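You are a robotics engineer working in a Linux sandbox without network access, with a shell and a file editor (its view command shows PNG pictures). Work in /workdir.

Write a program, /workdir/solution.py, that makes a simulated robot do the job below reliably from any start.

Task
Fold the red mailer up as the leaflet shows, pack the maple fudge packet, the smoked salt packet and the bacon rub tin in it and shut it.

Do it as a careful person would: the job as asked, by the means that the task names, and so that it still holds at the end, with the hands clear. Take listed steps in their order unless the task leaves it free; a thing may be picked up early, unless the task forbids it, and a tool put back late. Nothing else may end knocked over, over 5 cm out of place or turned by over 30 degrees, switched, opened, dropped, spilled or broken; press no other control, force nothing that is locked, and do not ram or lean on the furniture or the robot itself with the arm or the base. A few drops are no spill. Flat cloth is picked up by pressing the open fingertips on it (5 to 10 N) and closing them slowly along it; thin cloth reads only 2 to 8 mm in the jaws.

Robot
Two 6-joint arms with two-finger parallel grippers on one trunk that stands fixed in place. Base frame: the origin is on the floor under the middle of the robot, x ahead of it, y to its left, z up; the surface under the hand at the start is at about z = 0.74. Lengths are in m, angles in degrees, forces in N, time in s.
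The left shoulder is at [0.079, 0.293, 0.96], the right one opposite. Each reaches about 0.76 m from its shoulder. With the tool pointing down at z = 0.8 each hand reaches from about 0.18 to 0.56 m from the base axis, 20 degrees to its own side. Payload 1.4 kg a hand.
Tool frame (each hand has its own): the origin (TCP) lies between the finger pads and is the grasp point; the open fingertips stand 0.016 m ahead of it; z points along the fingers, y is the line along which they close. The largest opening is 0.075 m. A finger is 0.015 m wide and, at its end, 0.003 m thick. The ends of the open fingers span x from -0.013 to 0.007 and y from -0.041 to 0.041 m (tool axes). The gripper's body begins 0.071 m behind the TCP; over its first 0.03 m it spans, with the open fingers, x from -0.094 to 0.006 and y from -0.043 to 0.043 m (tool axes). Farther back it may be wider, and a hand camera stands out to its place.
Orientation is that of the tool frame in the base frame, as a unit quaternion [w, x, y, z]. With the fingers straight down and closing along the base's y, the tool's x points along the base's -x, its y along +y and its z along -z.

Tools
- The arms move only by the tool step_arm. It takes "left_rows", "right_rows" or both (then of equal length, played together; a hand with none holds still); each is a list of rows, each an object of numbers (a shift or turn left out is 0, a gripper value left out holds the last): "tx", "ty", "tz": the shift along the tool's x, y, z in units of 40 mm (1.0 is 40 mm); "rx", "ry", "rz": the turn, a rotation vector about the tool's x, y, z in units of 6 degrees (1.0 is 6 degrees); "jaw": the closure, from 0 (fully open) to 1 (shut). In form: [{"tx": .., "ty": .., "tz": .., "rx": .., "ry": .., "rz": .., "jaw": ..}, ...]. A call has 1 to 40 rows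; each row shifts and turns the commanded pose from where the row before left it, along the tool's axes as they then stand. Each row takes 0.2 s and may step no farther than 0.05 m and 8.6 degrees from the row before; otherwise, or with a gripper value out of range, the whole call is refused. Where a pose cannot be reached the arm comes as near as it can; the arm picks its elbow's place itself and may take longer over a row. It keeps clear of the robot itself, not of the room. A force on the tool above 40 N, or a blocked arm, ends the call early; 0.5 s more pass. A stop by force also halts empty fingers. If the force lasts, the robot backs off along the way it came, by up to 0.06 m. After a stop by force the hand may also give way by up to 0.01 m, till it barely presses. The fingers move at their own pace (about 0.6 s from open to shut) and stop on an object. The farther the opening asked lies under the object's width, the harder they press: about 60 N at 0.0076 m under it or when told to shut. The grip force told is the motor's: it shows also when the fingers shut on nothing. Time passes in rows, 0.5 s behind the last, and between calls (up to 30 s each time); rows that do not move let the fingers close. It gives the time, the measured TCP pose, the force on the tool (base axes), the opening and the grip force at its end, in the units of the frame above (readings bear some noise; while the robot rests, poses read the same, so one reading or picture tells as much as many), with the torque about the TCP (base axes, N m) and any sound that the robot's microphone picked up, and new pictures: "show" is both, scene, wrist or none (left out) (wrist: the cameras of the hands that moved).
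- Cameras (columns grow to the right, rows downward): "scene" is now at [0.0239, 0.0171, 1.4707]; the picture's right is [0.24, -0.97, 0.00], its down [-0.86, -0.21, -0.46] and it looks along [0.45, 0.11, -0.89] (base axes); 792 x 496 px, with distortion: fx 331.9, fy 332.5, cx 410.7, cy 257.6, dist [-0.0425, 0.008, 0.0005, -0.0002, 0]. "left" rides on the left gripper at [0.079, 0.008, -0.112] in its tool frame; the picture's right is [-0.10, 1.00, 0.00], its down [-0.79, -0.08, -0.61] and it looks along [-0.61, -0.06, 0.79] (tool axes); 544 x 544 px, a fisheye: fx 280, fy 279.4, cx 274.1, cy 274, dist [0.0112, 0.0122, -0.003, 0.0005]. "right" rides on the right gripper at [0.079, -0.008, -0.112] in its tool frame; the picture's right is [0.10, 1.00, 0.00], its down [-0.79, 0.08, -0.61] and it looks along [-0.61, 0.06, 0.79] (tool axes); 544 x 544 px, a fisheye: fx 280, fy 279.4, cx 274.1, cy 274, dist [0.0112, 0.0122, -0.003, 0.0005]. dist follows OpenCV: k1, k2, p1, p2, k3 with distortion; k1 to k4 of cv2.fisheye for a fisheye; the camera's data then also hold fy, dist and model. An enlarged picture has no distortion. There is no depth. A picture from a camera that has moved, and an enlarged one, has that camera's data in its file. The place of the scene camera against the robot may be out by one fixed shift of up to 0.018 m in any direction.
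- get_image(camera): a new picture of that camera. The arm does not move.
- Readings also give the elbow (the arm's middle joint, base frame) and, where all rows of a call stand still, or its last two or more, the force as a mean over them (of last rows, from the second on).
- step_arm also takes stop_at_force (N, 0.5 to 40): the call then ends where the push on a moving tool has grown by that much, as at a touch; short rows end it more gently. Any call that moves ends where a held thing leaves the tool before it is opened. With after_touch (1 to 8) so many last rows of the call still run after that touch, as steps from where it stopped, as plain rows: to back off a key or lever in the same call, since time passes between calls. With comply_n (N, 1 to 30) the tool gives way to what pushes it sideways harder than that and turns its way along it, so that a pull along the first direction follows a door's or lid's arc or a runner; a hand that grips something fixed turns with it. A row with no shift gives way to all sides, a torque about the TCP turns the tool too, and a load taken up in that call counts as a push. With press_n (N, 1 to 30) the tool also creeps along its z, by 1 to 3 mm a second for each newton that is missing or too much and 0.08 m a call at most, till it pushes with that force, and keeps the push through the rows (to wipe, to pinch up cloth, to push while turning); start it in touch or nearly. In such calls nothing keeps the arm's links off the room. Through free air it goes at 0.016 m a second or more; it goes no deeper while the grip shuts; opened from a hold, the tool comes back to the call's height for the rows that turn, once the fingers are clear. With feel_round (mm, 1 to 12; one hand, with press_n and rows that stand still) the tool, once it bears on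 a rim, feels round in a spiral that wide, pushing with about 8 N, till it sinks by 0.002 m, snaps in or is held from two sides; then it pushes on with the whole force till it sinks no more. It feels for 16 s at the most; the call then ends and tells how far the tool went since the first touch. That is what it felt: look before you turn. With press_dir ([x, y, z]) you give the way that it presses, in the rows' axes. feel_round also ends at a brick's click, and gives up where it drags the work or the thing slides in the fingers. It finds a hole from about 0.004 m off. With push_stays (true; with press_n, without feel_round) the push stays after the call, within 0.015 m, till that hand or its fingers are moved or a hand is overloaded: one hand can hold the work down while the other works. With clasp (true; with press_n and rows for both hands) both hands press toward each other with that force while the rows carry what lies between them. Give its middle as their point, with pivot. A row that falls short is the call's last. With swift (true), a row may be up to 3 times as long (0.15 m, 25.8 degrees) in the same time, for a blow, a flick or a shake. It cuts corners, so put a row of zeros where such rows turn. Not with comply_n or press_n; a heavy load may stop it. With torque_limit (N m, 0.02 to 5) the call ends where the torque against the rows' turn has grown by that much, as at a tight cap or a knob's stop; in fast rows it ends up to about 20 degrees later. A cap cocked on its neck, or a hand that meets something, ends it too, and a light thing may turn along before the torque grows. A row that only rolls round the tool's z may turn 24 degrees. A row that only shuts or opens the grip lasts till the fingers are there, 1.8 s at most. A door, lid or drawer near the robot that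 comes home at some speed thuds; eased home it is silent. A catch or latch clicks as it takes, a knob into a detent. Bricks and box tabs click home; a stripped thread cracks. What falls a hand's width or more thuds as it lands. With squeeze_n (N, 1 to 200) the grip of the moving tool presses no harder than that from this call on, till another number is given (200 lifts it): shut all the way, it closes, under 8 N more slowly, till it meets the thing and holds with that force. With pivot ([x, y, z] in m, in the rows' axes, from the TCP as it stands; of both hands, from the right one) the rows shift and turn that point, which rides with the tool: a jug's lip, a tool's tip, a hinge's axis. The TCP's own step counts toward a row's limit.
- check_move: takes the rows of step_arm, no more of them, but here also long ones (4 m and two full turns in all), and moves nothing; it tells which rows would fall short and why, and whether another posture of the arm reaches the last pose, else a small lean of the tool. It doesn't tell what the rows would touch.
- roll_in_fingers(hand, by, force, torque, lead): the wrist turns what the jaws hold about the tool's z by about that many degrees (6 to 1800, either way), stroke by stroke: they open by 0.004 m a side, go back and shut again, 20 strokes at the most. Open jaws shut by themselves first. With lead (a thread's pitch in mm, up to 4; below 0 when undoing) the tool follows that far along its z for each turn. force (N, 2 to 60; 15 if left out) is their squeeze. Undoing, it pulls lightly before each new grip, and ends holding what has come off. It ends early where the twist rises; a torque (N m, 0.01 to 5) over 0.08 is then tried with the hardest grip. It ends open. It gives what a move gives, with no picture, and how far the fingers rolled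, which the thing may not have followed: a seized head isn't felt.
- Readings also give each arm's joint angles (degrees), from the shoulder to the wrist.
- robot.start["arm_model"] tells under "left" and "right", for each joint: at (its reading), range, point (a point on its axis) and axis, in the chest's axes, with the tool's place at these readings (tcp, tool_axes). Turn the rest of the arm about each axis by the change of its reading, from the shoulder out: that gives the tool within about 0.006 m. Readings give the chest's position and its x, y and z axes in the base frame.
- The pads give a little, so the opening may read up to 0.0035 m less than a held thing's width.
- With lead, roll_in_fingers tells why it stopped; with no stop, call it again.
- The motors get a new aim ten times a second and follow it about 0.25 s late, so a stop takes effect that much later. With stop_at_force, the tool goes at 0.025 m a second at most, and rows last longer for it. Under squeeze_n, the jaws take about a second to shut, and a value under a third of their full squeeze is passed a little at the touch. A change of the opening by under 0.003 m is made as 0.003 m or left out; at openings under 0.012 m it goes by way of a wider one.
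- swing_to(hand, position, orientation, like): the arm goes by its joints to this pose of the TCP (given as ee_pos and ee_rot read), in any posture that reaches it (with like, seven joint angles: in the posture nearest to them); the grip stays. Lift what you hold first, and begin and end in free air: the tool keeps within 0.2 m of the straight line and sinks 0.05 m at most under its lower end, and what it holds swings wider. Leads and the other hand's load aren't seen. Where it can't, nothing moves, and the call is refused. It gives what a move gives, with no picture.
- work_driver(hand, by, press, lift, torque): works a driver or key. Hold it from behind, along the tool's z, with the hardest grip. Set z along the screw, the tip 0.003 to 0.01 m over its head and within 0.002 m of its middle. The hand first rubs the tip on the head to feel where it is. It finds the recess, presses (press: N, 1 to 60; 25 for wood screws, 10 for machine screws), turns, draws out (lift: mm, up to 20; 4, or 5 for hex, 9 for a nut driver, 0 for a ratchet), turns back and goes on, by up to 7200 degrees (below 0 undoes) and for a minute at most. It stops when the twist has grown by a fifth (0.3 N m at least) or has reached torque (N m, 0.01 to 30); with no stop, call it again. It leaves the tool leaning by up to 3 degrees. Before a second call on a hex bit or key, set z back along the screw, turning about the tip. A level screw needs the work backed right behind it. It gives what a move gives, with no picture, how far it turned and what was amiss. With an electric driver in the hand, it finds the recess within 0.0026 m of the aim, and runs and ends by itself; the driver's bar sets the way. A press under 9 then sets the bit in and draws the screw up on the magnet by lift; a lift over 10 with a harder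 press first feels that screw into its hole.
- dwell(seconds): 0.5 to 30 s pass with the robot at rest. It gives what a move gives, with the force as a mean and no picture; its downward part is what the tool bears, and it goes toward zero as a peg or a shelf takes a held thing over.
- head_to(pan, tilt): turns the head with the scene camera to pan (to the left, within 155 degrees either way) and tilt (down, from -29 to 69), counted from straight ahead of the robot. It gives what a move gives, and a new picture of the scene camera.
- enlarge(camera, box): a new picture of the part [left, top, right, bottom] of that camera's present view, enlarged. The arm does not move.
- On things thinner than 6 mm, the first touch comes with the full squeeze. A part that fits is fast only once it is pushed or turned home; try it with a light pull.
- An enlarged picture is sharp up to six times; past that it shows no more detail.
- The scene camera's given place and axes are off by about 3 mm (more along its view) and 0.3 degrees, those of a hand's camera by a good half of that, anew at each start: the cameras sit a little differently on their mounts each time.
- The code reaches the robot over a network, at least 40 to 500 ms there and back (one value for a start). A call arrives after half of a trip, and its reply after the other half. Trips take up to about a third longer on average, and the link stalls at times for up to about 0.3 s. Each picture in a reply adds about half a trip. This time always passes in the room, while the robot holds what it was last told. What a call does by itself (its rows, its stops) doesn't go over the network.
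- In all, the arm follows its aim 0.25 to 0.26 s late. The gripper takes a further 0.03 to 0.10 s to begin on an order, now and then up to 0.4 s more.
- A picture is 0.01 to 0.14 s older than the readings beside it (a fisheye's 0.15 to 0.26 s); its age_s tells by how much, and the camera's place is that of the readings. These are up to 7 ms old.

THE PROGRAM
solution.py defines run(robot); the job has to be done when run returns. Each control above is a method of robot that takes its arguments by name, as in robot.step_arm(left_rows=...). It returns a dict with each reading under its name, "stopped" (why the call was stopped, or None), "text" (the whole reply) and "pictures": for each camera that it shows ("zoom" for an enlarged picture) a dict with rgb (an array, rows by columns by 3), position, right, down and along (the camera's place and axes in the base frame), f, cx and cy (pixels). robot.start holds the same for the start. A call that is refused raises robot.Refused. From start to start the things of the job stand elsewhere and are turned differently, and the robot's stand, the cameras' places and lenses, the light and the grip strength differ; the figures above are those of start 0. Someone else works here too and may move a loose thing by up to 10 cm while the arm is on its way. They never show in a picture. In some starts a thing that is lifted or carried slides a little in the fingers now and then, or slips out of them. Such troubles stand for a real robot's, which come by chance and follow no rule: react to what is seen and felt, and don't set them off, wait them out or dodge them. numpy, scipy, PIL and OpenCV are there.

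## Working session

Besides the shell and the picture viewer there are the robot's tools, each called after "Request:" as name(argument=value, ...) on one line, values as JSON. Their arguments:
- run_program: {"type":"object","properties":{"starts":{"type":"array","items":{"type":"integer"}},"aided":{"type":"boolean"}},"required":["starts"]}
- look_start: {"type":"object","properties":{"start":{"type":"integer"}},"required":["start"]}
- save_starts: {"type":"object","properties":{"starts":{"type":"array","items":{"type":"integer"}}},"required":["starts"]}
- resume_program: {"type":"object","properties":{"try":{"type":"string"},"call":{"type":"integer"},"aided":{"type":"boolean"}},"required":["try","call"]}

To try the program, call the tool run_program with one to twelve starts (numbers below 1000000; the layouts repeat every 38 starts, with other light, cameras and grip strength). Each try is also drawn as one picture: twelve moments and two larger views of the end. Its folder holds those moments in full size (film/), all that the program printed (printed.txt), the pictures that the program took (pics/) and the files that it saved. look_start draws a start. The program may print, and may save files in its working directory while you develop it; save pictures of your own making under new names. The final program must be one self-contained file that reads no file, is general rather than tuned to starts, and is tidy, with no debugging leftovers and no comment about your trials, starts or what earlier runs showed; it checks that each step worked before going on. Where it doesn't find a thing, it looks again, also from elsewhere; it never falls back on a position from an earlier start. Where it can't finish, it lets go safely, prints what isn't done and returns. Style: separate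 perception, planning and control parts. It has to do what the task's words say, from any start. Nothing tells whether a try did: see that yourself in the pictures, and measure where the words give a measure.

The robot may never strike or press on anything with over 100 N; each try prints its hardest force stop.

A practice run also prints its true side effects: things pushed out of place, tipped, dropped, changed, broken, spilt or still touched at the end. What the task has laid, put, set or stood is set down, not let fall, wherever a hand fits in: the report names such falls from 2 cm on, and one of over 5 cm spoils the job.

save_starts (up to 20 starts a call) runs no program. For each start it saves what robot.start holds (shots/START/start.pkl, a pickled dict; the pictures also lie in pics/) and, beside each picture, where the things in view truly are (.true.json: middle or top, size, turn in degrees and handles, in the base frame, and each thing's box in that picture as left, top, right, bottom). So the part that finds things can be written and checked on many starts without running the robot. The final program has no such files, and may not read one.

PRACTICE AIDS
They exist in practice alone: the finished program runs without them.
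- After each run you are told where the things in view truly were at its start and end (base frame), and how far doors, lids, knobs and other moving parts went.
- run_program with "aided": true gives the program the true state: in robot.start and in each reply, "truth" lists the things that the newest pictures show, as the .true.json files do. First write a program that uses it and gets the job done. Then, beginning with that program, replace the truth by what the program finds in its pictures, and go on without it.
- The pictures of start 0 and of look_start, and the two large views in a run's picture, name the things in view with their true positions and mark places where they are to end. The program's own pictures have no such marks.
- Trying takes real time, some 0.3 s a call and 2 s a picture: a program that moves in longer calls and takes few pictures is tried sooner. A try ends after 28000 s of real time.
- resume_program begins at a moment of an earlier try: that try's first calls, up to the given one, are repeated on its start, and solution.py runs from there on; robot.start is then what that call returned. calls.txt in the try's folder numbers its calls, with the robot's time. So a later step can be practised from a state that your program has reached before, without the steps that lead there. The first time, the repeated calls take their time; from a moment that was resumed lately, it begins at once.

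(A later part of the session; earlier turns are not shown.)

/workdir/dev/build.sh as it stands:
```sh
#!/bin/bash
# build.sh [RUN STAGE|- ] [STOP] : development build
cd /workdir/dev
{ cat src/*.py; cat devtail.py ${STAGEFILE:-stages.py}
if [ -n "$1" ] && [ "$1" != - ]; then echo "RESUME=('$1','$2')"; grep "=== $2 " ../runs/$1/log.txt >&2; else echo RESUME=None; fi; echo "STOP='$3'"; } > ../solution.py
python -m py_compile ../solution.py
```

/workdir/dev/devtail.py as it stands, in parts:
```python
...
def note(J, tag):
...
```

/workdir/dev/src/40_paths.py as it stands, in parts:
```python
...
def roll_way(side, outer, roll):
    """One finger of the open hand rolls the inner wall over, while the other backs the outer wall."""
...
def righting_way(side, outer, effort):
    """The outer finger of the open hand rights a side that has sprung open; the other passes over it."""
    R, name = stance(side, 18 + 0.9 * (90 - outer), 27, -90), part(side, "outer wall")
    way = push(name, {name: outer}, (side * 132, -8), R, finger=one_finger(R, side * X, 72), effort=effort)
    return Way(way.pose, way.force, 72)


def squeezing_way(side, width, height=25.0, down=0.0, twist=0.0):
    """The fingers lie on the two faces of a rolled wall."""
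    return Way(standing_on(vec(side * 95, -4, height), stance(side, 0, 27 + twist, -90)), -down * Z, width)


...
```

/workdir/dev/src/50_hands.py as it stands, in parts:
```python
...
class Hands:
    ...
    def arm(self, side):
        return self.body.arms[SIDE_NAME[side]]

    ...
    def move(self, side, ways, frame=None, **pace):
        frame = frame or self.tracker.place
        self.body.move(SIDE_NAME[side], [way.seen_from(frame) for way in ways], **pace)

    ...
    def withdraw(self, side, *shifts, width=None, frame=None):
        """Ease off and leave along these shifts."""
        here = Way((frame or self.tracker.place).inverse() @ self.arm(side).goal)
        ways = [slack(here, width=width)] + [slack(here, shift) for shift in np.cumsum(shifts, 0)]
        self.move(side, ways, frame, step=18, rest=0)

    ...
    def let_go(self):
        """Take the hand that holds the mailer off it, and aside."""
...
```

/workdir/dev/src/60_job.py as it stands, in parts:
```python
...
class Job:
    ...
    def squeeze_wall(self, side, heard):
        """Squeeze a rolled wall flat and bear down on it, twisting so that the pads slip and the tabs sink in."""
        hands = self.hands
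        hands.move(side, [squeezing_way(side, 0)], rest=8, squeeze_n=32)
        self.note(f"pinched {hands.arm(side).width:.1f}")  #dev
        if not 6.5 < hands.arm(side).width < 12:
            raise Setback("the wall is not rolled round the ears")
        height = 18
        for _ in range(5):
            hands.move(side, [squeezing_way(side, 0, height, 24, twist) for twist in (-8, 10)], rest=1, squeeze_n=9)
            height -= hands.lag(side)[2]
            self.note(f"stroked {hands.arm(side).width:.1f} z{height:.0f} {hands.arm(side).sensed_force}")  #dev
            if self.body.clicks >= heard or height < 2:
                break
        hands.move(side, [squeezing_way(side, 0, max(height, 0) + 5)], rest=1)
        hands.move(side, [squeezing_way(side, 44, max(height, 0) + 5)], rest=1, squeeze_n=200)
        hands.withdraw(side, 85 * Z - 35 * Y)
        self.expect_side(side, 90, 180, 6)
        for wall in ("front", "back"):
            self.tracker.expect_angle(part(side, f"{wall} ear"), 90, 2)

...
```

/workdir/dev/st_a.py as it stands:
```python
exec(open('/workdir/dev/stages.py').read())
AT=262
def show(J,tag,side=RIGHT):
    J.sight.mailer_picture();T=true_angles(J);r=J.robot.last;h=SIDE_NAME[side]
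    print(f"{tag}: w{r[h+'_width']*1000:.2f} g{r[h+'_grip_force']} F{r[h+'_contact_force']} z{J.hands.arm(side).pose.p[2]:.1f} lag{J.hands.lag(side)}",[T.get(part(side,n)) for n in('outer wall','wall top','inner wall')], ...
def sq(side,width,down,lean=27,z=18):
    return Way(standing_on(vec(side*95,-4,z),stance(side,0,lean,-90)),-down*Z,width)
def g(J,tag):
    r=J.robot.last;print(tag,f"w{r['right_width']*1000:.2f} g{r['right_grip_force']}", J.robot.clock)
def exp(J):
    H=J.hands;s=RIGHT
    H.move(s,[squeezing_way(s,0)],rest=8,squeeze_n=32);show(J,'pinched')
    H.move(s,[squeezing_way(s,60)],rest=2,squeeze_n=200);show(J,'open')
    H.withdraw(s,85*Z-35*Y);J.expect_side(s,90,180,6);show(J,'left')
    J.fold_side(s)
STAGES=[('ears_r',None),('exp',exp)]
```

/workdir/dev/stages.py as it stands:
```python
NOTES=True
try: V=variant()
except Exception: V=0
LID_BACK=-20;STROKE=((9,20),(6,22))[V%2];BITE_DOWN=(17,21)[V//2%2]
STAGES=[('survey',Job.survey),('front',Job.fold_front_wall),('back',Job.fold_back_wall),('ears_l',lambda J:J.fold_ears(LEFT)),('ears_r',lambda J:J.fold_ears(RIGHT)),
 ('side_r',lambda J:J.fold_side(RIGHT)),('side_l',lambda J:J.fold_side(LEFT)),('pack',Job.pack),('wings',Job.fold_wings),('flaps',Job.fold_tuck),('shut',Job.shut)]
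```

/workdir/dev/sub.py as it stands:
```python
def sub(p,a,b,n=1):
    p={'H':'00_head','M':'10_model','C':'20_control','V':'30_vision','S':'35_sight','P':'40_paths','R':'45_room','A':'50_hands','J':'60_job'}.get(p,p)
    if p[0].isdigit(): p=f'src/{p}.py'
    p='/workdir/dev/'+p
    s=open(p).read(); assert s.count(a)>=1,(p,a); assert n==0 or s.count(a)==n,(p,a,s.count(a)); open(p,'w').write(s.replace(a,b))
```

```bash
cd /workdir/runs; cat 061*/log.txt | cut -c1-170; cat ../dev/src/30_vision.py
```

```text
   STOPPED 263 move>move stopped in row 6 (left hand): the force on the tool passed its limit a [0.1, 0.3, 1.8] [-0.2, 0.3, -0.3]
FAILURE stopped in row 6 (left hand): the force on the tool passed its limit at 40 N (the readings are from after the stop); the commanded pose is now the measured one
[265 617s]   end real 18 cpu 1: fw=87 bw=86 l=-3 lfe=91 lbe=97 rfe=90 rbe=90 row=90 rwt=70 riw=110 rlw=6 at[395.   6. -87.   1.]
# ==========================================================================================
# Perception: pictures, and the fit of the mailer's model to them
# ==========================================================================================

RED = 0.23


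class Picture:
    """One picture with its lens, and the camera's place as the robot gives it."""

    def __init__(self, camera, data):
        self.camera, self.data = camera, data
        self.given = Pose(world_point(data["position"]), np.stack([data["right"], data["down"], data["along"]], 1))
        self.pose = self.given
        self.focal = vec(data["f"], data.get("fy", data["f"]))
        self.centre = vec(data["cx"], data["cy"])
        self.rgb = cv2.GaussianBlur(data["rgb"].astype(np.float32), (0, 0), 0.8)
        self.size = vec(*self.rgb.shape[1::-1])
        total = self.rgb.sum(2)
        self.redness = (self.rgb[..., 0] - self.rgb[..., 1]) / (total + 15)
        self.shade = np.log(total + 15)

    def project(self, points):
        local = (points - self.pose.p) @ self.pose.R
        radius, depth = np.hypot(local[..., 0], local[..., 1]) + 1e-9, local[..., 2]
        k = self.data.get("dist", np.zeros(4))
        if self.data.get("model") == "fisheye":
            angle = np.arctan2(radius, depth)
            scale = angle * np.polyval([k[3], k[2], k[1], k[0], 1], angle ** 2) / radius
        else:
            depth = np.maximum(depth, 1.0)
            scale = np.polyval([k[1], k[0], 1], np.minimum(radius / depth, 2) ** 2) / depth
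        return local[..., :2] * scale[..., None] * self.focal + self.centre

    def contains(self, pixels, margin=3):
        inside = ((pixels > margin) & (pixels < self.size - 1 - margin)).all(-1)
        if self.data.get("model") == "fisheye":
            inside &= np.linalg.norm(pixels - self.centre, axis=-1) < 1.07 * self.focal[0]
        return inside

    @staticmethod
    def sample(image, pixels):
        pixels = pixels.astype(np.float32)
        return cv2.remap(image, pixels[..., 0], pixels[..., 1], cv2.INTER_LINEAR, borderMode=cv2.BORDER_REPLICATE)


def inside_outline(points, outline):
    """Which of the points lie inside the polygon, going by x and y."""
    a, b = outline, np.roll(outline, -1, 0)
    x, y = points[:, None, 0], points[:, None, 1]
    crossing = a[:, 0] + (y - a[:, 1]) * (b[:, 0] - a[:, 0]) / (b[:, 1] - a[:, 1] + 1e-9)
    return (((a[:, 1] > y) != (b[:, 1] > y)) & (x < crossing)).sum(1) % 2 == 1


def first_hits(eye, targets, places):
    """How far the eye sees toward each target till it meets a panel, and that panel's normal."""
    rays = (targets - eye) / np.linalg.norm(targets - eye, axis=1)[:, None]
    distance, normal = np.full(len(rays), np.inf), np.zeros_like(rays)
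    for name, place in places.items():
        outline = PANELS[name].outline
        origin, local = place.inverse()(eye), rays @ place.R
        reach = (CARD / 2 - origin[2]) / (local[:, 2] + 1e-12)
        points = origin + local * reach[:, None]
        near = (points[:, :2] > outline[:, :2].min(0)) & (points[:, :2] < outline[:, :2].max(0))
        hit = np.flatnonzero(near.all(1) & (reach > 0) & (reach < distance))
        hit = hit[inside_outline(points[hit], outline)]
        distance[hit], normal[hit] = reach[hit], place.R[:, 2]
    return distance, normal


def hidden_by(spheres, eye, points):
    """Which of the points the eye cannot see for the spheres or for the robot's stand."""
    centres, radii = spheres
    distance = np.linalg.norm(points - eye, axis=1)
    along = (points - eye) / distance[:, None] @ (centres - eye).T
    off = np.sum((centres - eye) ** 2, 1) - along ** 2
    around_eye = np.linalg.norm(centres - eye, axis=1) < radii + 20
    (edge, top), (x, _, z) = Arm.STAND_CORNER, (points - eye).T
    under_stand = (eye[2] > top) & ((edge + 8 - eye[0]) * z < (top - eye[2]) * x)
    return ((off < radii ** 2) & (along > 0) & (along < distance[:, None]) & ~around_eye).any(1) | under_stand


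def outline_samples(outline, spacing=4.0):
    """Points along a panel's sides, the outward normals there, and which of them show the flutes' ends."""
    points, normals = [], []
    for a, b in zip(outline, np.roll(outline, -1, 0)):
        count = int(norm(b - a) / spacing) - 1
        if count > 0:
            points += list(np.linspace(a, b, count + 2)[1:-1])
            normals += [unit(cross(b - a, Z))] * count
    points, normals = np.array(points), np.array(normals)
    joined = np.any([inside_outline(points + 0.7 * normals, panel.outline) for panel in PANELS.values()], 0)
    return points, normals, ~joined & (np.abs(normals[:, 1]) > 0.7)


EDGE_SAMPLES = {name: outline_samples(panel.outline) for name, panel in PANELS.items()}


class Edges:
    """The points on the panels' edges that a picture should show.

    Each is either on the border of the red, or on a stripe of cut flutes that lies before red,
    or on a mere step in the shade between two red faces.
    """

    def __init__(self, picture, places, spheres, names=PANELS):
        eye = picture.pose.p
        points = np.vstack([places[name](EDGE_SAMPLES[name][0]) for name in names])
        outward = np.vstack([EDGE_SAMPLES[name][1] @ places[name].R.T for name in names])
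        fluted = np.concatenate([EDGE_SAMPLES[name][2] for name in names])
        counts = [len(EDGE_SAMPLES[name][0]) for name in names]
        normal = np.repeat([places[name].R[:, 2] for name in names], counts, 0)
        panel = np.repeat(list(names), counts)

        distance = np.linalg.norm(points - eye, axis=1)
        rays = (points - eye) / distance[:, None]
        away = cross(rays, cross(outward, normal))
        facing = np.linalg.norm(away, axis=1)
        away *= (np.sign(np.sum(away * outward, 1)) / (facing + 1e-9))[:, None]
        rim = normal * np.sign(np.sum(normal * away, 1))[:, None] * CARD / 2
        edge_on, backed = np.abs(np.sum(normal * rays, 1)) < 0.07, np.ones(len(points), bool)
        backed[edge_on] = np.isfinite(first_hits(eye, (points - rim - 2.5 * away)[edge_on], places)[0])
        away[~backed], rim[~backed] = -away[~backed], -rim[~backed]
        backed[edge_on] = np.isfinite(first_hits(eye, (points - rim - 2.5 * away)[edge_on], places)[0])
        behind, behind_normal = first_hits(eye, points + rim + 2.5 * away, places)
        on_red = np.isfinite(behind)
        fluted &= np.sum(outward * rays, 1) < -0.35
        same_face = (np.abs(np.sum(behind_normal * normal, 1)) > 0.8) & (behind < distance + 14)
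        seen = (first_hits(eye, points, places)[0] > distance - 5) | edge_on
        seen &= (behind > distance - 12) & ~same_face & (facing > 0.3) & backed
        points = points + rim * (~on_red * np.where(fluted, -1, 1))[:, None]
        seen &= picture.contains(picture.project(points), 6) & ~hidden_by(spheres, eye, points)

        self.points, self.panel = points[seen], panel[seen]
        self.border, self.stripe = ~on_red[seen], (on_red & fluted)[seen]
        self.distinct = self.border | self.stripe
        self.pixels = picture.project(self.points)
        slopes = np.stack([picture.project(self.points + 0.05 * axis) - self.pixels for axis in (X, Y, Z)], 2) / 0.05
        along = np.einsum("nij,nj->ni", slopes, cross(outward, normal)[seen])
        across = along[:, ::-1] * [1, -1] / (np.linalg.norm(along, axis=1)[:, None] + 1e-12)
        self.across = across * np.sign(np.einsum("ni,nij,nj->n", across, slopes, away[seen]))[:, None]
        self.gradient = np.einsum("ni,nij->nj", self.across, slopes)
        self.scale = np.linalg.norm(self.gradient, axis=1)
        crowded = np.zeros(len(self.points), bool)
        for name in set(panel[edge_on]):
            crowded |= np.abs(places[name].inverse()(self.points)[:, 2] - CARD / 2) < 4
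        self.noise = np.hypot(0.5, np.select([crowded, self.border, self.stripe], [1.8, 0.4, 0.6], 1.2) * self.scale)

    def responses(self, picture, offsets):
        """How well an edge of the expected kind shows at these offsets across each point's edge."""
        pixels = self.pixels[:, None] + offsets[:, None] * self.across[:, None]

        def on_both_sides(image, gap):
            step = (gap * self.across)[:, None]
            return picture.sample(image, pixels - step), picture.sample(image, pixels + step)

        gap = np.where(self.stripe, 2 + CARD / 2 * self.scale, 3)[:, None]
        inner, outer = on_both_sides(picture.redness, gap)
        border = np.subtract(*on_both_sides(picture.redness, 1)) * (outer <= RED) / 0.15
        stripe = (np.minimum(inner, outer) - picture.sample(picture.redness, pixels)) * (outer > RED) / 0.18
        step = np.abs(np.subtract(*on_both_sides(picture.shade, 1))) * (outer > RED) / 0.15
        response = np.select([self.border[:, None], self.stripe[:, None]], [border, stripe], step)
        return response * (inner > RED) * picture.contains(pixels)

    def find(self, picture, reach):
        """For each point the offset of the best edge within its reach, and whether there is one."""
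        offsets = np.arange(-int(reach.max()) - 1, int(reach.max()) + 1.1, 0.5)
        response = self.responses(picture, offsets)
        peak = np.zeros_like(response, bool)
        peak[:, 1:-1] = (response[:, 1:-1] >= response[:, :-2]) & (response[:, 1:-1] > response[:, 2:])
        nearness = np.exp(-0.5 * (offsets / reach[:, None]) ** 2) * (np.abs(offsets) <= reach[:, None])
        score = np.sqrt(np.clip(response, 0, 2)) * nearness * (peak & (response > 0.35))
        rows, best = np.arange(len(score)), np.clip(score.argmax(1), 1, len(offsets) - 2)
        before, at, after = (response[rows, best + i] for i in (-1, 0, 1))
        fraction = np.clip(0.5 * (before - after) / np.minimum(before - 2 * at + after, -1e-6), -1, 1)
        return offsets[best] + 0.5 * fraction, score.max(1) > 0

    def support(self, picture, leeway=3.5):
        """The evidence for these edges: those found within some millimetres count for, the others against."""
        if not len(self.points):
            return 0.0
        reach = 1 + leeway * self.scale
        offsets, found = self.find(picture, reach)
        return float(np.sum((found * (1.7 - 0.7 * (offsets / reach) ** 2) - 0.7) * np.where(self.distinct, 1, 0.3)))


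class Tracker:
    """One estimate of the mailer's place and creases and of the errors of cameras and arms.

    The state holds, in millimetres and radians: the mailer's x, y and yaw; its crease angles;
    the scene camera's error; for each arm the offsets of its joints, of its stand and of its
    camera; and the play in the joints of the arm that took the newest picture. While the back
    wall is only slightly bent, the mailer may be tipped: it then rests on its lid.
    """

    PLACE, SCENE, PLAY = slice(0, 3), slice(19, 25), slice(61, 67)
    CREASE = {name: 3 + i for i, name in enumerate(CREASES)}
    JOINTS = {"left": slice(25, 31), "right": slice(43, 49)}
    STAND = {"left": slice(31, 37), "right": slice(49, 55)}
    MOUNT = {"left": slice(37, 43), "right": slice(55, 61)}
    PLAY_SPREAD = np.radians(0.12)
    STAND_PIVOT = vec(400, 0, 0)
    ENOUGH = 0.55

    def __init__(self, arms):
        self.arms = arms
        arm = np.r_[[np.radians(1.8)] * 6, [1.5] * 3, [0.004] * 3, [1.2] * 3, [0.003] * 3]
        spread = np.r_[100, 100, 1, [0.01] * len(CREASES), [9] * 3, [0.006] * 3, arm, arm, [self.PLAY_SPREAD] * 6]
        self.state, self.cover, self.tipped = np.zeros(len(spread)), np.diag(spread ** 2), False

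    @property
    def place(self):
        x, y, yaw = self.state[self.PLACE]
        return Pose.flat(x, y, np.degrees(yaw))

    @property
    def angles(self):
        return {name: float(np.degrees(self.state[i])) for name, i in self.CREASE.items()}

    def spread(self, crease):
        return float(np.degrees(np.sqrt(self.cover[self.CREASE[crease], self.CREASE[crease]])))

    def panel_places(self, angles=None, place=None):
        motions, place = fold(angles or self.angles), place or self.place
        if self.tipped:
            place = place @ motions["back wall"].inverse()
        return {name: place @ motion for name, motion in motions.items()}

    def steady(self, creases):
        """The panels that stay in their places when these creases bend."""
        if self.tipped and "back wall" in creases:
            return [name for name in PANELS if hangs_on(name, ["back wall"])]
        return [name for name in PANELS if not hangs_on(name, creases)]

    def snapshot(self):
        return self.state.copy(), self.cover.copy(), self.tipped

    def restore(self, snapshot):
        self.state, self.cover, self.tipped = snapshot[0].copy(), snapshot[1].copy(), snapshot[2]

    def spheres(self):
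        centres, radii = zip(*(arm.spheres() for arm in self.arms.values()))
        return np.vstack(centres), np.concatenate(radii)

    def _forget(self, index, value, spread):
        self.cover[index, :] = self.cover[:, index] = 0
        self.state[index], self.cover[index, index] = value, spread ** 2

    def expect_place(self, place, shift, swing):
        for i, (value, spread) in enumerate(zip((*place.p[:2], np.radians(place.yaw)),
                                                (shift, shift, np.radians(swing)))):
            self._forget(i, value, spread)

    def expect_angle(self, crease, angle, spread):
        self._forget(self.CREASE[crease], np.radians(angle), np.radians(spread))

    def loosen(self, shift=2.0, swing=1.0, bend=1.0):
        """Allow for small motions since the last picture."""
        self.cover[:19, :19] += np.diag(np.r_[shift, shift, np.radians(swing), [np.radians(bend)] * 16] ** 2)

    def place_camera(self, picture):
        """Set the picture's camera, and the arms, to where the estimate has them."""
        for hand, arm in self.arms.items():
            arm.joint_offsets = self.state[self.JOINTS[hand]].copy()
            arm.stand = Pose(self.STAND_PIVOT).nudged(self.state[self.STAND[hand]]) @ Pose(-self.STAND_PIVOT)
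        if picture.camera == "scene":
            picture.pose = picture.given.nudged(self.state[self.SCENE])
        else:
            arm = self.arms[picture.camera]
            mount = arm.reading.inverse() @ picture.given @ Pose().nudged(self.state[self.MOUNT[arm.name]])
            picture.pose = arm.forward(arm.q + self.state[self.PLAY])[0] @ mount

    def _jacobian(self, picture, edges, places):
        """How each edge point's offset in the picture changes with the state."""
        g, points = edges.gradient, edges.points
        H = np.zeros((len(points), len(self.state)))

        def about(pivot):
            return cross(points - pivot, g)

        H[:, :2], H[:, 2] = g[:, :2], about(self.place.p)[:, 2]
        carried = {name: edges.panel == name for name in PANELS}
        for name in CREASES[::-1]:
            panel, place = PANELS[name], places[name]
            moved = carried[name] - float(self.tipped and name == "back wall")
            H[:, self.CREASE[name]] = about(place(panel.hinge)) @ (place.R @ panel.axis) * moved
            carried[panel.parent] = carried[panel.parent] | carried[name]
        if picture.camera == "scene":
            H[:, self.SCENE] = -np.c_[g, about(picture.pose.p)]
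            return H
        hand, arm = picture.camera, self.arms[picture.camera]
        _, pivots, axes = arm.chain.links(arm.q + arm.joint_offsets)
        H[:, self.JOINTS[hand]] = H[:, self.PLAY] = -np.stack([about(p) @ a for p, a in zip(pivots, axes)], 1)
        H[:, self.STAND[hand]] = -np.c_[g, about(self.STAND_PIVOT)]
        H[:, self.MOUNT[hand]] = -np.c_[g @ picture.pose.R, about(picture.pose.p) @ picture.pose.R]
        return H

    def scan(self, picture, crease, span, spread):
        """Try a crease's angles over a span; take the one that the picture supports, if any does."""
        angles, spheres = self.angles, self.spheres()
        self.place_camera(picture)
        tries = steps(*span, 4)
        support = [Edges(picture, self.panel_places({**angles, crease: angle}), spheres).support(picture)
                   for angle in tries]
        doubt = 2.5 * np.log1p(((tries - angles[crease]) / spread) ** 2)
        self.expect_angle(crease, tries[np.argmax(support - doubt)], 4)

    def fit(self, picture, names=PANELS):
        """Fit the estimate to some panels in a picture, unless that shows too few of their edges."""
        for index in range(self.PLAY.start, self.PLAY.stop):
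            self._forget(index, 0.0, self.PLAY_SPREAD)
        prior, information = self.state.copy(), np.linalg.inv(self.cover)
        spheres, share = self.spheres(), 0.0
        for trust in (2.5, 1.6, 1.0, 0.5, 0.25, 0.1, 0.0):
            self.place_camera(picture)
            places = self.panel_places()
            edges = Edges(picture, places, spheres, names)
            if edges.distinct.sum() < 30:
                share = 0.0
                break
            H, noise = self._jacobian(picture, edges, places), edges.noise
            reach = np.clip(trust * np.sqrt(np.sum(H @ self.cover * H, 1)) + 2.5 * noise, 2, 50)
            offsets, found = edges.find(picture, reach)
            step = np.zeros(len(prior))
            for width in (1.0, 0.7, 0.5, 0.35, 0.3):
                misfit = (offsets - H @ step) / np.maximum(width * reach, noise)
                weight = found / (1 + misfit ** 2) ** 2 / (3 * noise) ** 2
                posterior = information + (H.T * weight) @ H
                step = np.linalg.solve(posterior, H.T @ (weight * offsets) + information @ (prior - self.state))
            self.state = self.state + step
            share = float(np.mean((found & (np.abs(offsets - H @ step) < 2 * noise))[edges.distinct]))
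        if share > self.ENOUGH:
            self.cover = np.linalg.inv(posterior)
        else:
            self.state = prior
        self.state[self.PLAY] = 0
        self.place_camera(picture)
        self.share = share  #dev
        return share > self.ENOUGH

    def measure(self, picture, creases):
        """Fit the mailer's place, and the angles of these creases however far they are off."""
        before, fits = self.snapshot(), []
        may_rock = "back wall" in creases and self.angles["back wall"] < 60 and self.angles["front wall"] > 60
        for tipped in (False, True) if may_rock else (self.tipped,):
            self.restore(before)
            self.tipped = tipped
            if self.fit(picture, self.steady(creases)):
                for crease in creases:
                    self.scan(picture, crease, (0 if crease == "back wall" else -44 if "ear" in crease else -20, 132), 8)
                if creases:
                    self.fit(picture)
                fits.append((Edges(picture, self.panel_places(), self.spheres()).support(picture), self.snapshot()))
        self.restore(max(fits, key=lambda fit: fit[0])[1] if fits else before)
        self.place_camera(picture)
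        self.fits = [round(fit[0]) for fit in fits]  #dev
        return bool(fits)
```

```bash
cd /workdir/runs; grep -h STOPPED 05[0-6]*/log.txt | sed 's/STOPPED [0-9]* //' | cut -c1-135 | sed 's/row [0-9]*//' | sort | uniq -c | sort -rn | head -30; sed -n 262,268p 061*/calls.txt; cat 061*/printed.txt | tail -5; cat ../dev/src/35_sight.py | sed -n 150,269p
```

```text
      5    l>raise_front_wall>make_room>clear>move_aside>drag>move>move stopped in  (left hand): the force on the tool passed its limit  
      1    shut>shut_lid>move>move stopped in  (right hand): the held thing left the tool; the comma [-0.7, 1.6, 2.3] [-1.3, -0.2, 0.4]
      1    front_wall>make_room>clear>move_aside>set_down>travel>travel stopped in  (left hand): the held thing left the tool; the comma 
      1    fold_side>squeeze_wall>move>move stopped in  (right hand): the force on the tool passed its limit  [1.0, -0.4, -0.4] [0.2, -0.1
      1    fold_side>squeeze_wall>move>move stopped in  (right hand): the force on the tool passed its limit  [0.5, 1.2, 1.7] [-0.7, -0.5,
      1    fold_side>squeeze_wall>move>move stopped in  (right hand): the force on the tool passed its limit  [-1.4, 0.5, 2.3] [-1.0, 1.1,
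      1    fold_side>squeeze_wall>move>move stopped in  (right hand): the force on the tool passed its limit  [-0.8, 2.4, 2.9] [-1.7, 0.5,
      1    fold_side>squeeze_wall>move>move stopped in  (right hand): the force on the tool passed its limit  [-0.2, 1.1, 2.0] [-0.1, -0.2
      1    fold_side>squeeze_wall>move>move stopped in  (left hand): the force on the tool passed its limit a [0.9, 2.4, 6.1] [-0.2, 0.3, 
      1    fold_side>squeeze_wall>move>move stopped in  (left hand): the force on the tool passed its limit a [0.4, -0.5, 3.0] [-0.6, -1.5
      1    fold_side>squeeze_wall>move>move stopped in  (left hand): the force on the tool passed its limit a [0.0, 1.1, 6.2] [-0.6, 0.1, 
      1    fold_side>squeeze_wall>move>move stopped in  (left hand): the force on the tool passed its limit a [-1.4, 0.6, 5.3] [-1.8, -0.6
      1    fold_side>squeeze_wall>move>move stopped in  (left hand): the force on the tool passed its limit a [-1.0, 2.4, 6.5] [-0.9, 0.1,
      1    fold_side>roll_side>raise_outer_wall>move>move stopped in  (right hand): the force on the tool passed its limit [0.0, -0.5, -0
      1    fold_side>roll_side>nudge>move>move>move stopped in  (right hand): the held thing left the tool; the comma [-0.5, 1.1, 2.1] [0.
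      1    fold_side>roll_side>nudge>move>move stopped in  (right hand): the held thing left the tool; the comma [0.2, 1.4, 1.6] [-0.6, -1
      1    fold_side>roll_side>nudge>move>move stopped in  (right hand): the held thing left the tool; the comma [0.1, 1.3, 3.4] [0.3, -0.
      1    fold_side>roll_side>nudge>move>move stopped in  (left hand): the held thing left the tool; the comman [-1.2, -1.2, -0.4] [0.0, 
      1    fold_side>roll_side>move>move stopped in  (right hand): the held thing left the tool; the comm [0.2, 1.5, 1.5] [0.4, -0.6, -0.
      1    fold_side>roll_side>move>move stopped in  (right hand): the held thing left the tool; the comm [-0.7, 0.8, 3.1] [0.6, 0.4, 0.3
      1    fold_side>roll_side>move>move stopped in  (right hand): the force on the tool passed its limit [-0.4, 2.6, 3.8] [-1.5, 0.6, 2.
      1    fold_side>roll_inner_wall>nudge>move>move stopped in  (left hand): the held thing left the tool; the comman [0.6, 0.2, 0.4] [-1
      1    fold_side>back_off>withdraw>move>move stopped in  (left hand): the force on the tool passed its limit a [-2.0, 0.9, 5.5] [0.0, 
      1    fold_side>back_off>stand_by>travel>travel>move stopped in  (right hand): the arm was blocked; the commanded pos [1.0, -0.8, 0.
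      1    fold_side>back_off>stand_by>travel>travel stopped in  (left hand): the force on the tool passed its limit  [2.2, -0.9, 1.4] [-
      1    fold_front_wall>raise_front_wall>move>move stopped in  (right hand): the held thing left the tool; the comm [-0.3, 0.5, -0.3] 
      1    fold_front_wall>raise_front_wall>move>move stopped in  (right hand): the force on the tool passed its limit  [2.1, 1.3, 0.8] [-
      1    fold_front_wall>raise_front_wall>move>move stopped in  (right hand): the force on the tool passed its limit  [1.0, -0.2, 0.4] [
      1    fold_front_wall>raise_front_wall>move>move stopped in  (right hand): the force on the tool passed its limit  [0.2, 0.1, 0.1] [0
      1    fold_front_wall>raise_front_wall>move>move stopped in  (right hand): the force on the tool passed its limit  [0.1, -2.1, -0.8] 
262 612.8 s enlarge
263 614.8 s step_arm
264 617.3 s step_arm
265 617.5 s enlarge
    return place, score


class Table:
    """Where the table top is, and what stands on it besides the things of the job."""

    ROBOT_EDGE = 195.0

    def __init__(self, picture, spheres, covered):
        """`covered` marks the cells that the mailer hides."""
        colours = BENCH.view(picture, picture.rgb)
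        seen = BENCH.seen(picture, spheres) & (BENCH.points[..., 0] > self.ROBOT_EDGE)
        logs, covered = np.log(colours + 20), cv2.dilate(covered, disc(3))
        shore = (cv2.dilate(covered, disc(7)) > covered) & seen
        grey = np.linalg.norm(tints(colours) - table_tint(colours[shore]), axis=2) < 0.16
        even = cv2.morphologyEx((seen & grey & (contrast(logs) < 0.09)).astype(np.uint8), cv2.MORPH_OPEN, disc(2))
        count, patches = cv2.connectedComponents(even, connectivity=4)
        brightness, bare = logs.mean(2), np.zeros(BENCH.shape, np.uint8)
        usual = np.median(brightness[shore & (even > 0)])
        for patch in (patches == label for label in range(1, count)):
            if (patch & shore).sum() > 30 and abs(np.median(brightness[patch & shore]) - usual) < 0.3:
                bare[patch] = 1
        self.top = BENCH.mask([convex(BENCH.points[bare > 0])])
        clear = cv2.morphologyEx(bare | covered, cv2.MORPH_CLOSE, disc(3))
        things = cv2.morphologyEx(self.top & ~clear & seen, cv2.MORPH_OPEN, disc(10))
        self.things = cv2.dilate(things, disc(5)) & self.top & ~clear
        self._from_things, self._from_edge = BENCH.distances(self.things), BENCH.distances(1 - self.top)

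    def room(self, points):
        """How far these points lie from the things that stand on the table."""
        return self._from_things[BENCH.cells(points)]

    def support(self, points):
        """How far these points lie inside the table's edge."""
        return self._from_edge[BENCH.cells(points)]


class Sight:
    """Takes the pictures and keeps the estimates of the mailer, the items and the table."""

    def __init__(self, robot, arms):
        self.robot, self.tracker = robot, Tracker(arms)
        self.overview, self.table, self.items = None, None, {}

    def picture(self, camera):
        picture = Picture(camera, self.robot.get_image(camera=camera)["pictures"][camera])
        self.tracker.place_camera(picture)
        if camera == "scene":
            self.overview = picture
        return picture

    def close_up(self, points, margin=10):
        """An enlarged picture of the scene around these points."""
        self.tracker.place_camera(self.overview)
        pixels, size = self.overview.project(points), self.overview.size
        low, high = pixels.min(0) - margin, pixels.max(0) + margin
        half = size / 2 * np.clip(((high - low) / size).max(), 1 / 6, 1)
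        middle = np.clip((low + high) / 2, half, size - half)
        box = [int(v) for v in (*(middle - half), *(middle + half))]
        picture = Picture("scene", self.robot.enlarge(camera="scene", box=box)["pictures"]["zoom"])
        self.tracker.place_camera(picture)
        return picture

    def mailer_picture(self):
        places = self.tracker.panel_places()
        return self.close_up(np.vstack([place(PANELS[name].outline) for name, place in places.items()]), 16)

    def find_mailer(self, creases=(), anywhere=False):
        """Search for the mailer, around its last place or on the whole table. Some creases may have moved."""
        picture, tracker = self.picture("scene"), self.tracker
        before = tracker.snapshot()
        place, span, radius = (Pose.flat(400, 0, 0), 180, 450) if anywhere else (tracker.place, 48, 140)
        for swings in (np.arange(-span, span + 1, 6), np.arange(-6, 7, 2), np.arange(-2, 3)):
            place = match_mailer(picture, tracker, place, swings, radius)
        tracker.expect_place(place, 10, 3)
        if tracker.fit(picture, tracker.steady(creases)) and tracker.measure(self.mailer_picture(), creases):
            return True
        tracker.restore(before)
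        tracker.place_camera(picture)
        return False

    def look(self, hand, *creases):
        """Refine the estimate with a hand's camera; search anew if the mailer is not where it was."""
        self.tracker.loosen()
        picture = self.picture(hand)
        if not self.tracker.measure(picture, creases) and self.find_mailer(creases):
            self.tracker.measure(picture, creases)

    def measure(self, *creases):
        """Find the mailer's place anew, and the angles of these creases however far they are off."""
        self.tracker.loosen(4, 2)
        if not (self.tracker.measure(self.mailer_picture(), creases) or self.find_mailer(creases)
                or self.find_mailer(creases, anywhere=True)):
            raise Setback("the mailer is not to be seen")

    def map_table(self):
        tracker, picture = self.tracker, self.overview
        tracker.place_camera(picture)
        self.table = Table(picture, tracker.spheres(), mailer_mask(BENCH, picture.pose.p, tracker.panel_places()))

    def find_item(self, item, picture):
        """Search the table for an item, as far as a picture shows it."""
        spheres, region = self.tracker.spheres(), cv2.dilate(self.table.top, disc(3)) & ~self.table.things
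        for near, grey in item_sightings(picture, spheres, item, region > 0):
            closer = self.close_up(near + 70 * np.array([X, -X, Y, -Y]), 0) if picture.camera == "scene" else picture
            place, score = fit_item(closer, spheres, item, near, grey)
            if score > 0.95:
                self.items[item] = place
                return True
        self.items.pop(item, None)
        return False

    def check_item(self, item, picture, radius=24):
        """Refine an item's place with a picture, if that shows it where it was."""
        place, score = fit_item(picture, self.tracker.spheres(), item, self.items[item].p, None, radius)
        if score > 0.65:
            self.items[item] = place
        return score > 0.65
```

```bash
cd /workdir/dev; python - <<'E'
from sub import sub
sub('J','''        hands.move(side, [squeezing_way(side, 0)], rest=8, squeeze_n=32)
''','''        hands.move(side, [squeezing_way(side, 0)], rest=5, squeeze_n=10)
        hands.let_go()
        self.note(f"held {hands.arm(side).width:.1f}")  #dev
        hands.move(side, [squeezing_way(side, 0)], rest=6, squeeze_n=32)
''')
sub('st_a.py','''    H.move(s,[squeezing_way(s,0)],rest=8,squeeze_n=32);show(J,'pinched')
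''','''    H.move(s,[squeezing_way(s,0)],rest=8,squeeze_n=12);show(J,'pinched')
''')
E
STAGEFILE=st_a.py ./build.sh 056_start305 ears_r
```

```text
=== ears_r call 234
```

Request:
resume_program(try="056_start305", call=262, aided=true)

```text
start 305: the program ran to its end; ended at 683 s after 36 calls; force stops 0; side effects: none; picture: runs/062_start305/film.png
truly, at the start (base frame, m): red mailer middle [0.36, 0.038, 0.741], turned -75.0 degrees; maple fudge packet middle [0.561, 0.24, 0.749], turned -19.0 degrees; red mailer inside top [0.364, 0.039, 0.743], turned -75.0 degrees; smoked salt packet middle [0.3, 0.344, 0.749], turned -52.0 degrees; bacon rub tin middle [0.504, -0.29, 0.749], turned -123.0 degrees; red mailer right front ear middle [0.307, -0.1, 0.741], turned to -0.0 degrees (shut 90.0, open 0.0); red mailer right outer wall middle [0.394, -0.088, 0.741], turned to -0.0 degrees (shut 90.0, open 0.0); red mailer right wall top middle [0.403, -0.121, 0.741], turned to 0.0 degrees (shut 90.0, open 0.0); red mailer front wall middle [0.275, 0.016, 0.741], turned to 0.0 degrees (shut 90.0, open 0.0); red mailer right inner wall middle [0.412, -0.154, 0.741], turned to 0.0 degrees (shut 90.0, open 0.0); red mailer right back ear middle [0.475, -0.056, 0.741], turned to 0.0 degrees (shut 90.0, open 0.0); red mailer back wall middle [0.445, 0.061, 0.741], turned to -0.0 degrees (shut 90.0, open 0.0); red mailer left outer wall middle [0.327, 0.164, 0.741], turned to -0.0 degrees (shut 90.0, open 0.0); red mailer left wall top middle [0.318, 0.197, 0.741], turned to 0.0 degrees (shut 90.0, open 0.0); red mailer left front ear middle [0.246, 0.132, 0.741], turned to -0.0 degrees (shut 90.0, open 0.0); red mailer left inner wall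 middle [0.309, 0.231, 0.741], turned to 0.0 degrees (shut 90.0, open 0.0)
truly, at the end (base frame, m): red mailer middle [0.396, 0.014, 0.741], turned -86.0 degrees; maple fudge packet middle [0.43, 0.352, 0.749], turned 0.0 degrees; red mailer inside top [0.4, 0.015, 0.743], turned -86.0 degrees; smoked salt packet middle [0.3, 0.344, 0.749], turned -52.0 degrees; bacon rub tin middle [0.423, -0.341, 0.749], turned -32.0 degrees; copper coil middle [0.329, 0.619, 0.757], turned -90.0 degrees; coil rest middle [0.329, 0.619, 0.747], turned -90.0 degrees; red mailer left inner wall middle [0.382, 0.213, 0.742], turned to 0.4 degrees (shut 90.0, open 0.0); large drip ring middle [0.329, -0.624, 0.746], turned -90.0 degrees; red mailer left wall top middle [0.385, 0.179, 0.742], turned to -0.1 degrees (shut 90.0, open 0.0); red mailer left lid wing middle [0.451, 0.129, 0.86], turned to 0.7 degrees (shut 90.0, open 0.0); red mailer left outer wall middle [0.387, 0.144, 0.742], turned to 0.0 degrees (shut 90.0, open 0.0); red mailer right lid wing middle [0.464, -0.091, 0.86], turned to 6.4 degrees (shut 90.0, open 0.0); red mailer left front ear middle [0.357, 0.107, 0.773], turned to 90.7 degrees (shut 90.0, open 0.0); red mailer right wall top middle [0.402, -0.081, 0.805], turned to 88.8 degrees (shut 90.0, open 0.0); red mailer right front ear middle [0.37, -0.083, 0.773], turned to 89.5 degrees (shut 90.0, open 0.0)
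truly, parts that move: red mailer right front ear turns from 90 (shut) to 0 (open) degrees: -0 at the start, -0 to 89.6 on the way, 89.5 at the end; red mailer right outer wall turns from 90 (shut) to 0 (open) degrees: -0 at the start, -0 to 90 on the way, 89.5 at the end; red mailer right wall top turns from 90 (shut) to 0 (open) degrees: 0 at the start, 0 to 96.6 on the way, 88.8 at the end; red mailer front wall turns from 90 (shut) to 0 (open) degrees: 0 at the start, 0 to 88.6 on the way, 88 at the end; red mailer right inner wall turns from 90 (shut) to 0 (open) degrees: 0 at the start, 0 to 110 on the way, 90.6 at the end; red mailer right back ear turns from 90 (shut) to 0 (open) degrees: 0 at the start, 0 to 89.6 on the way, 89.5 at the end; red mailer back wall turns from 90 (shut) to 0 (open) degrees: -0 at the start, -0 to 88 on the way, 88 at the end; red mailer left outer wall turns from 90 (shut) to 0 (open) degrees: -0 at the start, -0 to 0.8 on the way, 0 at the end
```

```bash
cd /workdir/runs; cat 062*/log.txt | cut -c1-170; cat ../dev/vd.py ../dev/v4.py ../dev/w1.py
```

```text
pinched: w20.50 g8.5 F[-0.4, -1.7, -0.9] z25.0 lag[8. 7. 3.] [89.0, 86.8, 78.6] 0
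open: w60.40 g0.1 F[-1.1, -1.5, -3.5] z27.2 lag[4. 4. 1.] [89.7, 69.8, 106.8] 0
left: w60.40 g0.1 F[1.2, -1.6, -2.9] z112.3 lag[ 3. -2.  1.] [89.7, 69.8, 106.7] 0
[269 621s]   measured bw~85 l~-4 rwt~88(TRUE 70) riw~88(TRUE 107) rlw~8 | fw=86 bw=85 l=-3 lfe=91 lbe=97 rfe=90 rbe=90 row=90 rwt=70 riw=107 rlw=6 at[395.   7. -87.   0.]
[269 621s] fold the right side
[271 627s]   measured row~90 riw~88(TRUE 106) | 
[279 648s]   held 8.6: riw=110 at[395.  15. -86.   0.]
[281 650s]   pinched 8.6: 
[283 654s]   stroked 8.9 z15 [-2.  4. 24.]: rwt=74 riw=106
[285 657s]   stroked 8.9 z11 [ 0.  3. 22.]: rwt=80 riw=100
   TEXT 286 heard: click, click
[287 660s]   stroked 8.9 z7 [-0.  2. 23.]: 
[294 676s]   pressed 0 0: bw=88 rwt=90 riw=90
=== exp call 297
[298 683s]   end real 220 cpu 5: 
exec(open('/workdir/dev/base.py').read())
def load(f):
    o=pickle.load(open(f,'rb'));n=int(f.split('_start')[1].split('/')[0])%38
    st=pickle.load(open(f'/workdir/shots/{n}/start.pkl','rb'));arms={h:Arm(h,st) for h in HANDS}
    for h,a in arms.items():
        for k,v in o['state']['arms'][h].items(): setattr(a,k,Pose(*v) if isinstance(v,tuple) else v)
    tr=Tracker(arms);tr.state,tr.cover=o['state']['state'].copy(),o['state']['cover'].copy()
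    tr.tipped=o['state'].get('tipped',False)
    if o['data']['rgb'].ndim<3: o['data']['rgb']=cv2.imdecode(o['data']['rgb'],1)
    p=Picture(o['camera'],o['data']);tr.place_camera(p)
    return tr,p,{k:t['now'] for k,t in o['truth'].items() if k in PANELS and 'now' in t}
exec(open('/workdir/dev/vd.py').read())
import sys
ims=[]
for a in sys.argv[1:]:
    f,*cs=a.split(':');tr,p,T=load(f'/workdir/runs/{f}.pkl');cs=[n for c in cs for n in CREASES if ''.join(w[0] for w in n.split())==c]
    if cs:
        tr.loosen(4,2);r=tr.measure(p,cs);print(f,r,tr.fits,tr.tipped,round(tr.share,2),{k:(round(tr.angles[k]),round(T.get(k,-99))) for k in cs})
    im=overlay(tr,p) if cs else p.data['rgb'][...,::-1].copy();im=cv2.resize(im,(792,496)) if im.shape[0]!=544 else np.hstack([cv2.resize(im,(496,496)),np.zeros((496,296,3),np.uint8)])
    cv2.putText(im,f,(5,20),0,.6,(0,255,255),2);ims.append(im)
save(ims)
import pickle,sys,glob
for f in sorted(glob.glob(f'/workdir/runs/{sys.argv[1]}/p*.pkl')):
    n=int(f[-7:-4])
    if int(sys.argv[2])<=n<=int(sys.argv[3]):
        o=pickle.load(open(f,'rb'));print(n,o['camera'],o['where'][-28:],{''.join(w[0] for w in k.split()):t['now'] for k,t in o['truth'].items() if 'now' in t and any(k.startswith(a) for a in sys.argv[4].split(',')) and k in o['fresh']})
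```

```bash
cd /workdir/dev; python - <<'E'
from sub import sub
sub('st_a.py','''    H.move(s,[squeezing_way(s,0)],rest=8,squeeze_n=12);show(J,'pinched')
    H.move(s,[squeezing_way(s,60)],rest=2,squeeze_n=200);show(J,'open')
''','''    H.move(s,[roll_way(s,90,a) for a in (160,145,130,115)]+[righting_way(s,a,0) for a in (90,70,50)],rest=2,squeeze_n=200);show(J,'open')
''')
sub('st_a.py','H.withdraw(s,85*Z-35*Y)','H.withdraw(s,50*Z+50*X)')
E
STAGEFILE=st_a.py ./build.sh 056_start305 ears_r
```

```text
=== ears_r call 234
```

Request:
resume_program(try="056_start305", call=262, aided=true)

```text
start 305: the program ran to its end; ended at 746 s after 63 calls; force stops 0; side effects: none; picture: runs/063_start305/film.png
truly, at the start (base frame, m): red mailer middle [0.36, 0.038, 0.741], turned -75.0 degrees; maple fudge packet middle [0.561, 0.24, 0.749], turned -19.0 degrees; red mailer inside top [0.364, 0.039, 0.743], turned -75.0 degrees; smoked salt packet middle [0.3, 0.344, 0.749], turned -52.0 degrees; bacon rub tin middle [0.504, -0.29, 0.749], turned -123.0 degrees; red mailer right front ear middle [0.307, -0.1, 0.741], turned to -0.0 degrees (shut 90.0, open 0.0); red mailer right outer wall middle [0.394, -0.088, 0.741], turned to -0.0 degrees (shut 90.0, open 0.0); red mailer right wall top middle [0.403, -0.121, 0.741], turned to 0.0 degrees (shut 90.0, open 0.0); red mailer front wall middle [0.275, 0.016, 0.741], turned to 0.0 degrees (shut 90.0, open 0.0); red mailer right inner wall middle [0.412, -0.154, 0.741], turned to 0.0 degrees (shut 90.0, open 0.0); red mailer right back ear middle [0.475, -0.056, 0.741], turned to 0.0 degrees (shut 90.0, open 0.0); red mailer back wall middle [0.445, 0.061, 0.741], turned to -0.0 degrees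 (shut 90.0, open 0.0); red mailer left outer wall middle [0.327, 0.164, 0.741], turned to -0.0 degrees (shut 90.0, open 0.0); red mailer left wall top middle [0.318, 0.197, 0.741], turned to 0.0 degrees (shut 90.0, open 0.0); red mailer left front ear middle [0.246, 0.132, 0.741], turned to -0.0 degrees (shut 90.0, open 0.0); red mailer left inner wall middle [0.309, 0.231, 0.741], turned to 0.0 degrees (shut 90.0, open 0.0)
truly, at the end (base frame, m): red mailer middle [0.415, 0.017, 0.741], turned -90.0 degrees; maple fudge packet middle [0.43, 0.352, 0.749], turned 0.0 degrees; red mailer inside top [0.419, 0.017, 0.743], turned -90.0 degrees; smoked salt packet middle [0.3, 0.344, 0.749], turned -52.0 degrees; bacon rub tin middle [0.423, -0.341, 0.749], turned -32.0 degrees; copper coil middle [0.329, 0.619, 0.757], turned -90.0 degrees; coil rest middle [0.329, 0.619, 0.747], turned -90.0 degrees; large drip ring middle [0.329, -0.624, 0.746], turned -90.0 degrees; red mailer left inner wall middle [0.416, 0.216, 0.742], turned to 0.2 degrees (shut 90.0, open 0.0); red mailer left wall top middle [0.416, 0.182, 0.742], turned to -0.2 degrees (shut 90.0, open 0.0); red mailer left lid wing middle [0.482, 0.127, 0.859], turned to 0.6 degrees (shut 90.0, open 0.0); red mailer left front ear middle [0.383, 0.112, 0.773], turned to 90.7 degrees (shut 90.0, open 0.0); red mailer right lid wing middle [0.479, -0.093, 0.86], turned to 5.9 degrees (shut 90.0, open 0.0); red mailer left outer wall middle [0.416, 0.147, 0.742], turned to 0.5 degrees (shut 90.0, open 0.0); red mailer right wall top middle [0.415, -0.078, 0.805], turned to 89.5 degrees (shut 90.0, open 0.0); pan support middle [0.509, -0.631, 0.767], turned -90.0 degrees
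truly, parts that move: red mailer right front ear turns from 90 (shut) to 0 (open) degrees: -0 at the start, -0 to 115.2 on the way, 89.5 at the end; red mailer right outer wall turns from 90 (shut) to 0 (open) degrees: -0 at the start, -0 to 91.3 on the way, 89.5 at the end; red mailer right wall top turns from 90 (shut) to 0 (open) degrees: 0 at the start, 0 to 96.6 on the way, 89.5 at the end; red mailer front wall turns from 90 (shut) to 0 (open) degrees: 0 at the start, 0 to 91.4 on the way, 88 at the end; red mailer right inner wall turns from 90 (shut) to 0 (open) degrees: 0 at the start, 0 to 111.5 on the way, 89.9 at the end; red mailer right back ear turns from 90 (shut) to 0 (open) degrees: 0 at the start, 0 to 126.6 on the way, 89.5 at the end; red mailer back wall turns from 90 (shut) to 0 (open) degrees: -0 at the start, -0 to 92.4 on the way, 88 at the end; red mailer left outer wall turns from 90 (shut) to 0 (open) degrees: -0 at the start, -0 to 4.9 on the way, 0.5 at the end
```

```bash
cd /workdir/runs; cat 063*/log.txt | cut -c1-170; grep -v journey 056_start434/log.txt | cut -c1-140 | head -30;  grep -v journey 056_start421/log.txt | cut -c1-140 | tail -22
```

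```text
open: w72.90 g7.5 F[-7.1, -1.2, 3.6] z44.8 lag[-4. 10.  5.] [39.2, 61.2, 48.3] 0
   STOPPED 265 withdraw>move>move stopped in row 5 (right hand): the held thing left the tool; the comma [-1.0, -0.3, 0.8] [-0.1, 0.3, -0.7]
left: w71.60 g0.1 F[3.8, -0.5, -2.2] z99.5 lag[1. 1. 0.] [41.6, 42.7, 32.6] 0
   fit 269 scene 0.58 fold_side>lid_clears
   fit 269 scene 0.45 fold_side>lid_clears
[269 623s]   measured bw~80 l~-4 row~86(TRUE 42) rwt~90(TRUE 43) riw~91(TRUE 33) rlw~0(TRUE 6) | fw=84 bw=86 l=-3 lfe=91 lbe=97 low=4 rfe=89 rbe=88 row=42 rwt=43 riw=33 r
[269 623s] straighten the lid
[275 639s]   lid pinched: fw=88 bw=80 rlw=3 at[399.  -1. -89.   2.] rerr[ 1.  1. -6.]
[277 642s]   lid bent: bw=92 l=-18
[282 655s]   measured bw~84 l~-5 rlw~6 | bw=86 l=-5 rlw=6
[282 655s] straighten the lid
[288 669s]   lid pinched: rlw=2
[290 672s]   lid bent: bw=92 l=-18 at[393.  -1. -91.   2.]
[295 685s]   measured bw~84 l~-9 rlw~2 | bw=83 l=-5 rlw=6
[295 685s] fold the right side
[296 685s]   measured row~36 riw~-15 | 
[301 701s]   half rolled: bw=90 low=1 rbe=127 row=85 rwt=66 riw=44 rerr[  0. -16.  -9.]
[303 705s]   rolled: rfe=115 rbe=124 row=91 rwt=8 riw=110 rlw=3 rerr[-16. -11.  32.]
[308 715s]   held 8.6: fw=86 bw=86 rfe=90 rbe=90 rwt=68 rlw=6 at[407.  17. -90.   1.] rerr[-9.  4. 18.]
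[310 718s]   pinched 8.6:  rerr[-9.  4. 18.]
   TEXT 311 heard: click, click
[312 722s]   stroked 8.9 z27 [-6.  1. 33.]: rwt=80 riw=100 at[416.  18. -91.   3.]
   fit 317 right 0.25 fold_side>seat_tabs>come_to
[321 739s]   pressed 0 0: rwt=90 riw=90 lerr[-2. -1.  7.]
=== exp call 324
[325 746s]   end real 353 cpu 13:  lerr[-2. -0.  7.]
=== survey call 5
[6 8s]   measured fw~-2 | at[ 334.  -32. -116.    0.]
[6 8s] raise the front wall
[10 8s] clear the table
[10 8s] park maple fudge packet [540. 227.   0.] 24 -> [428. 352.   0.] 0
[24 34s] clear the table
[24 34s] park smoked salt packet [361. 264.   0.] 26 -> [332. 352.   0.] -90
[38 61s] bite grip 1 -70 ease 24
   fit 40 right 0.38 _wall>raise_front_wall>come_to
   fit 41 scene 0.13 _wall>raise_front_wall>come_to
   fit 43 right 0.03 ld_front_wall>raise_front_wall
   fit 45 right 0.03 ld_front_wall>raise_front_wall
[45 70s] bite -0.7 
   fit 52 right 0.03 ld_front_wall>raise_front_wall
   fit 54 right 0.0 ld_front_wall>raise_front_wall
[54 88s] bite 1.1 
   fit 61 right 0.04 ld_front_wall>raise_front_wall
   fit 63 right 0.24 ld_front_wall>raise_front_wall
[63 106s] bite 1.3 
   fit 70 right 0.0 ld_front_wall>raise_front_wall
   fit 71 scene 0.59 ld_front_wall>raise_front_wall
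   fit 72 right 0.0 ld_front_wall>raise_front_wall
[72 124s] bite -0.4 at[ 338.  -32. -117.    0.]
   fit 79 right 0.0 ld_front_wall>raise_front_wall
   fit 80 scene 0.0 ld_front_wall>raise_front_wall
[80 143s] bite 10.0 
[89 167s]   measured fw~-2 | at[ 333.  -30. -116.    0.]
[89 167s] raise the front wall
[93 167s] bite grip 1 -70 ease 23
   fit 95 right 0.32 _wall>raise_front_wall>come_to
While trying to raise the back wall: no hand reaches the front wall
[59 94s]   measured fw~74 bw~1 | 
[59 94s] raise the back wall
While trying to raise the back wall: no hand reaches the front wall
[64 94s]   measured fw~75 bw~-0 tipped | 
[64 94s] raise the back wall
While trying to raise the back wall: no hand reaches the front wall
[69 94s]   measured fw~75 bw~-0 tipped | 
[69 94s] raise the back wall
While trying to raise the back wall: no hand reaches the front wall
[74 94s]   measured fw~74 bw~0 | 
[74 94s] raise the back wall
While trying to raise the back wall: no hand reaches the front wall
[79 94s]   measured fw~75 bw~-0 tipped | 
[79 94s] raise the back wall
While trying to raise the back wall: no hand reaches the front wall
[84 94s]   measured fw~74 bw~0 | 
[84 94s] raise the back wall
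While trying to raise the back wall: no hand reaches the front wall
[89 94s]   measured fw~74 bw~0 | 
FAILURE could not raise the back wall
[90 94s]   end real 355 cpu 45: 
```

```bash
cd /workdir/dev; ls ../runs/063_start305/*.pkl | tr '\n' ' ' | sed 's/..\/runs\/063_start305\///g'; python v4.py 063_start305/p296 063_start305/p299 063_start305/p301 063_start305/p303
```

```text
c_exp.pkl p264.pkl p268.pkl p269.pkl p272.pkl p275.pkl p277.pkl p282.pkl p285.pkl p288.pkl p290.pkl p295.pkl p296.pkl p299.pkl p301.pkl p303.pkl p308.pkl p310.pkl p312.pkl p317.pkl p318.pkl p319.pkl p321.pkl p325.pkl 
```

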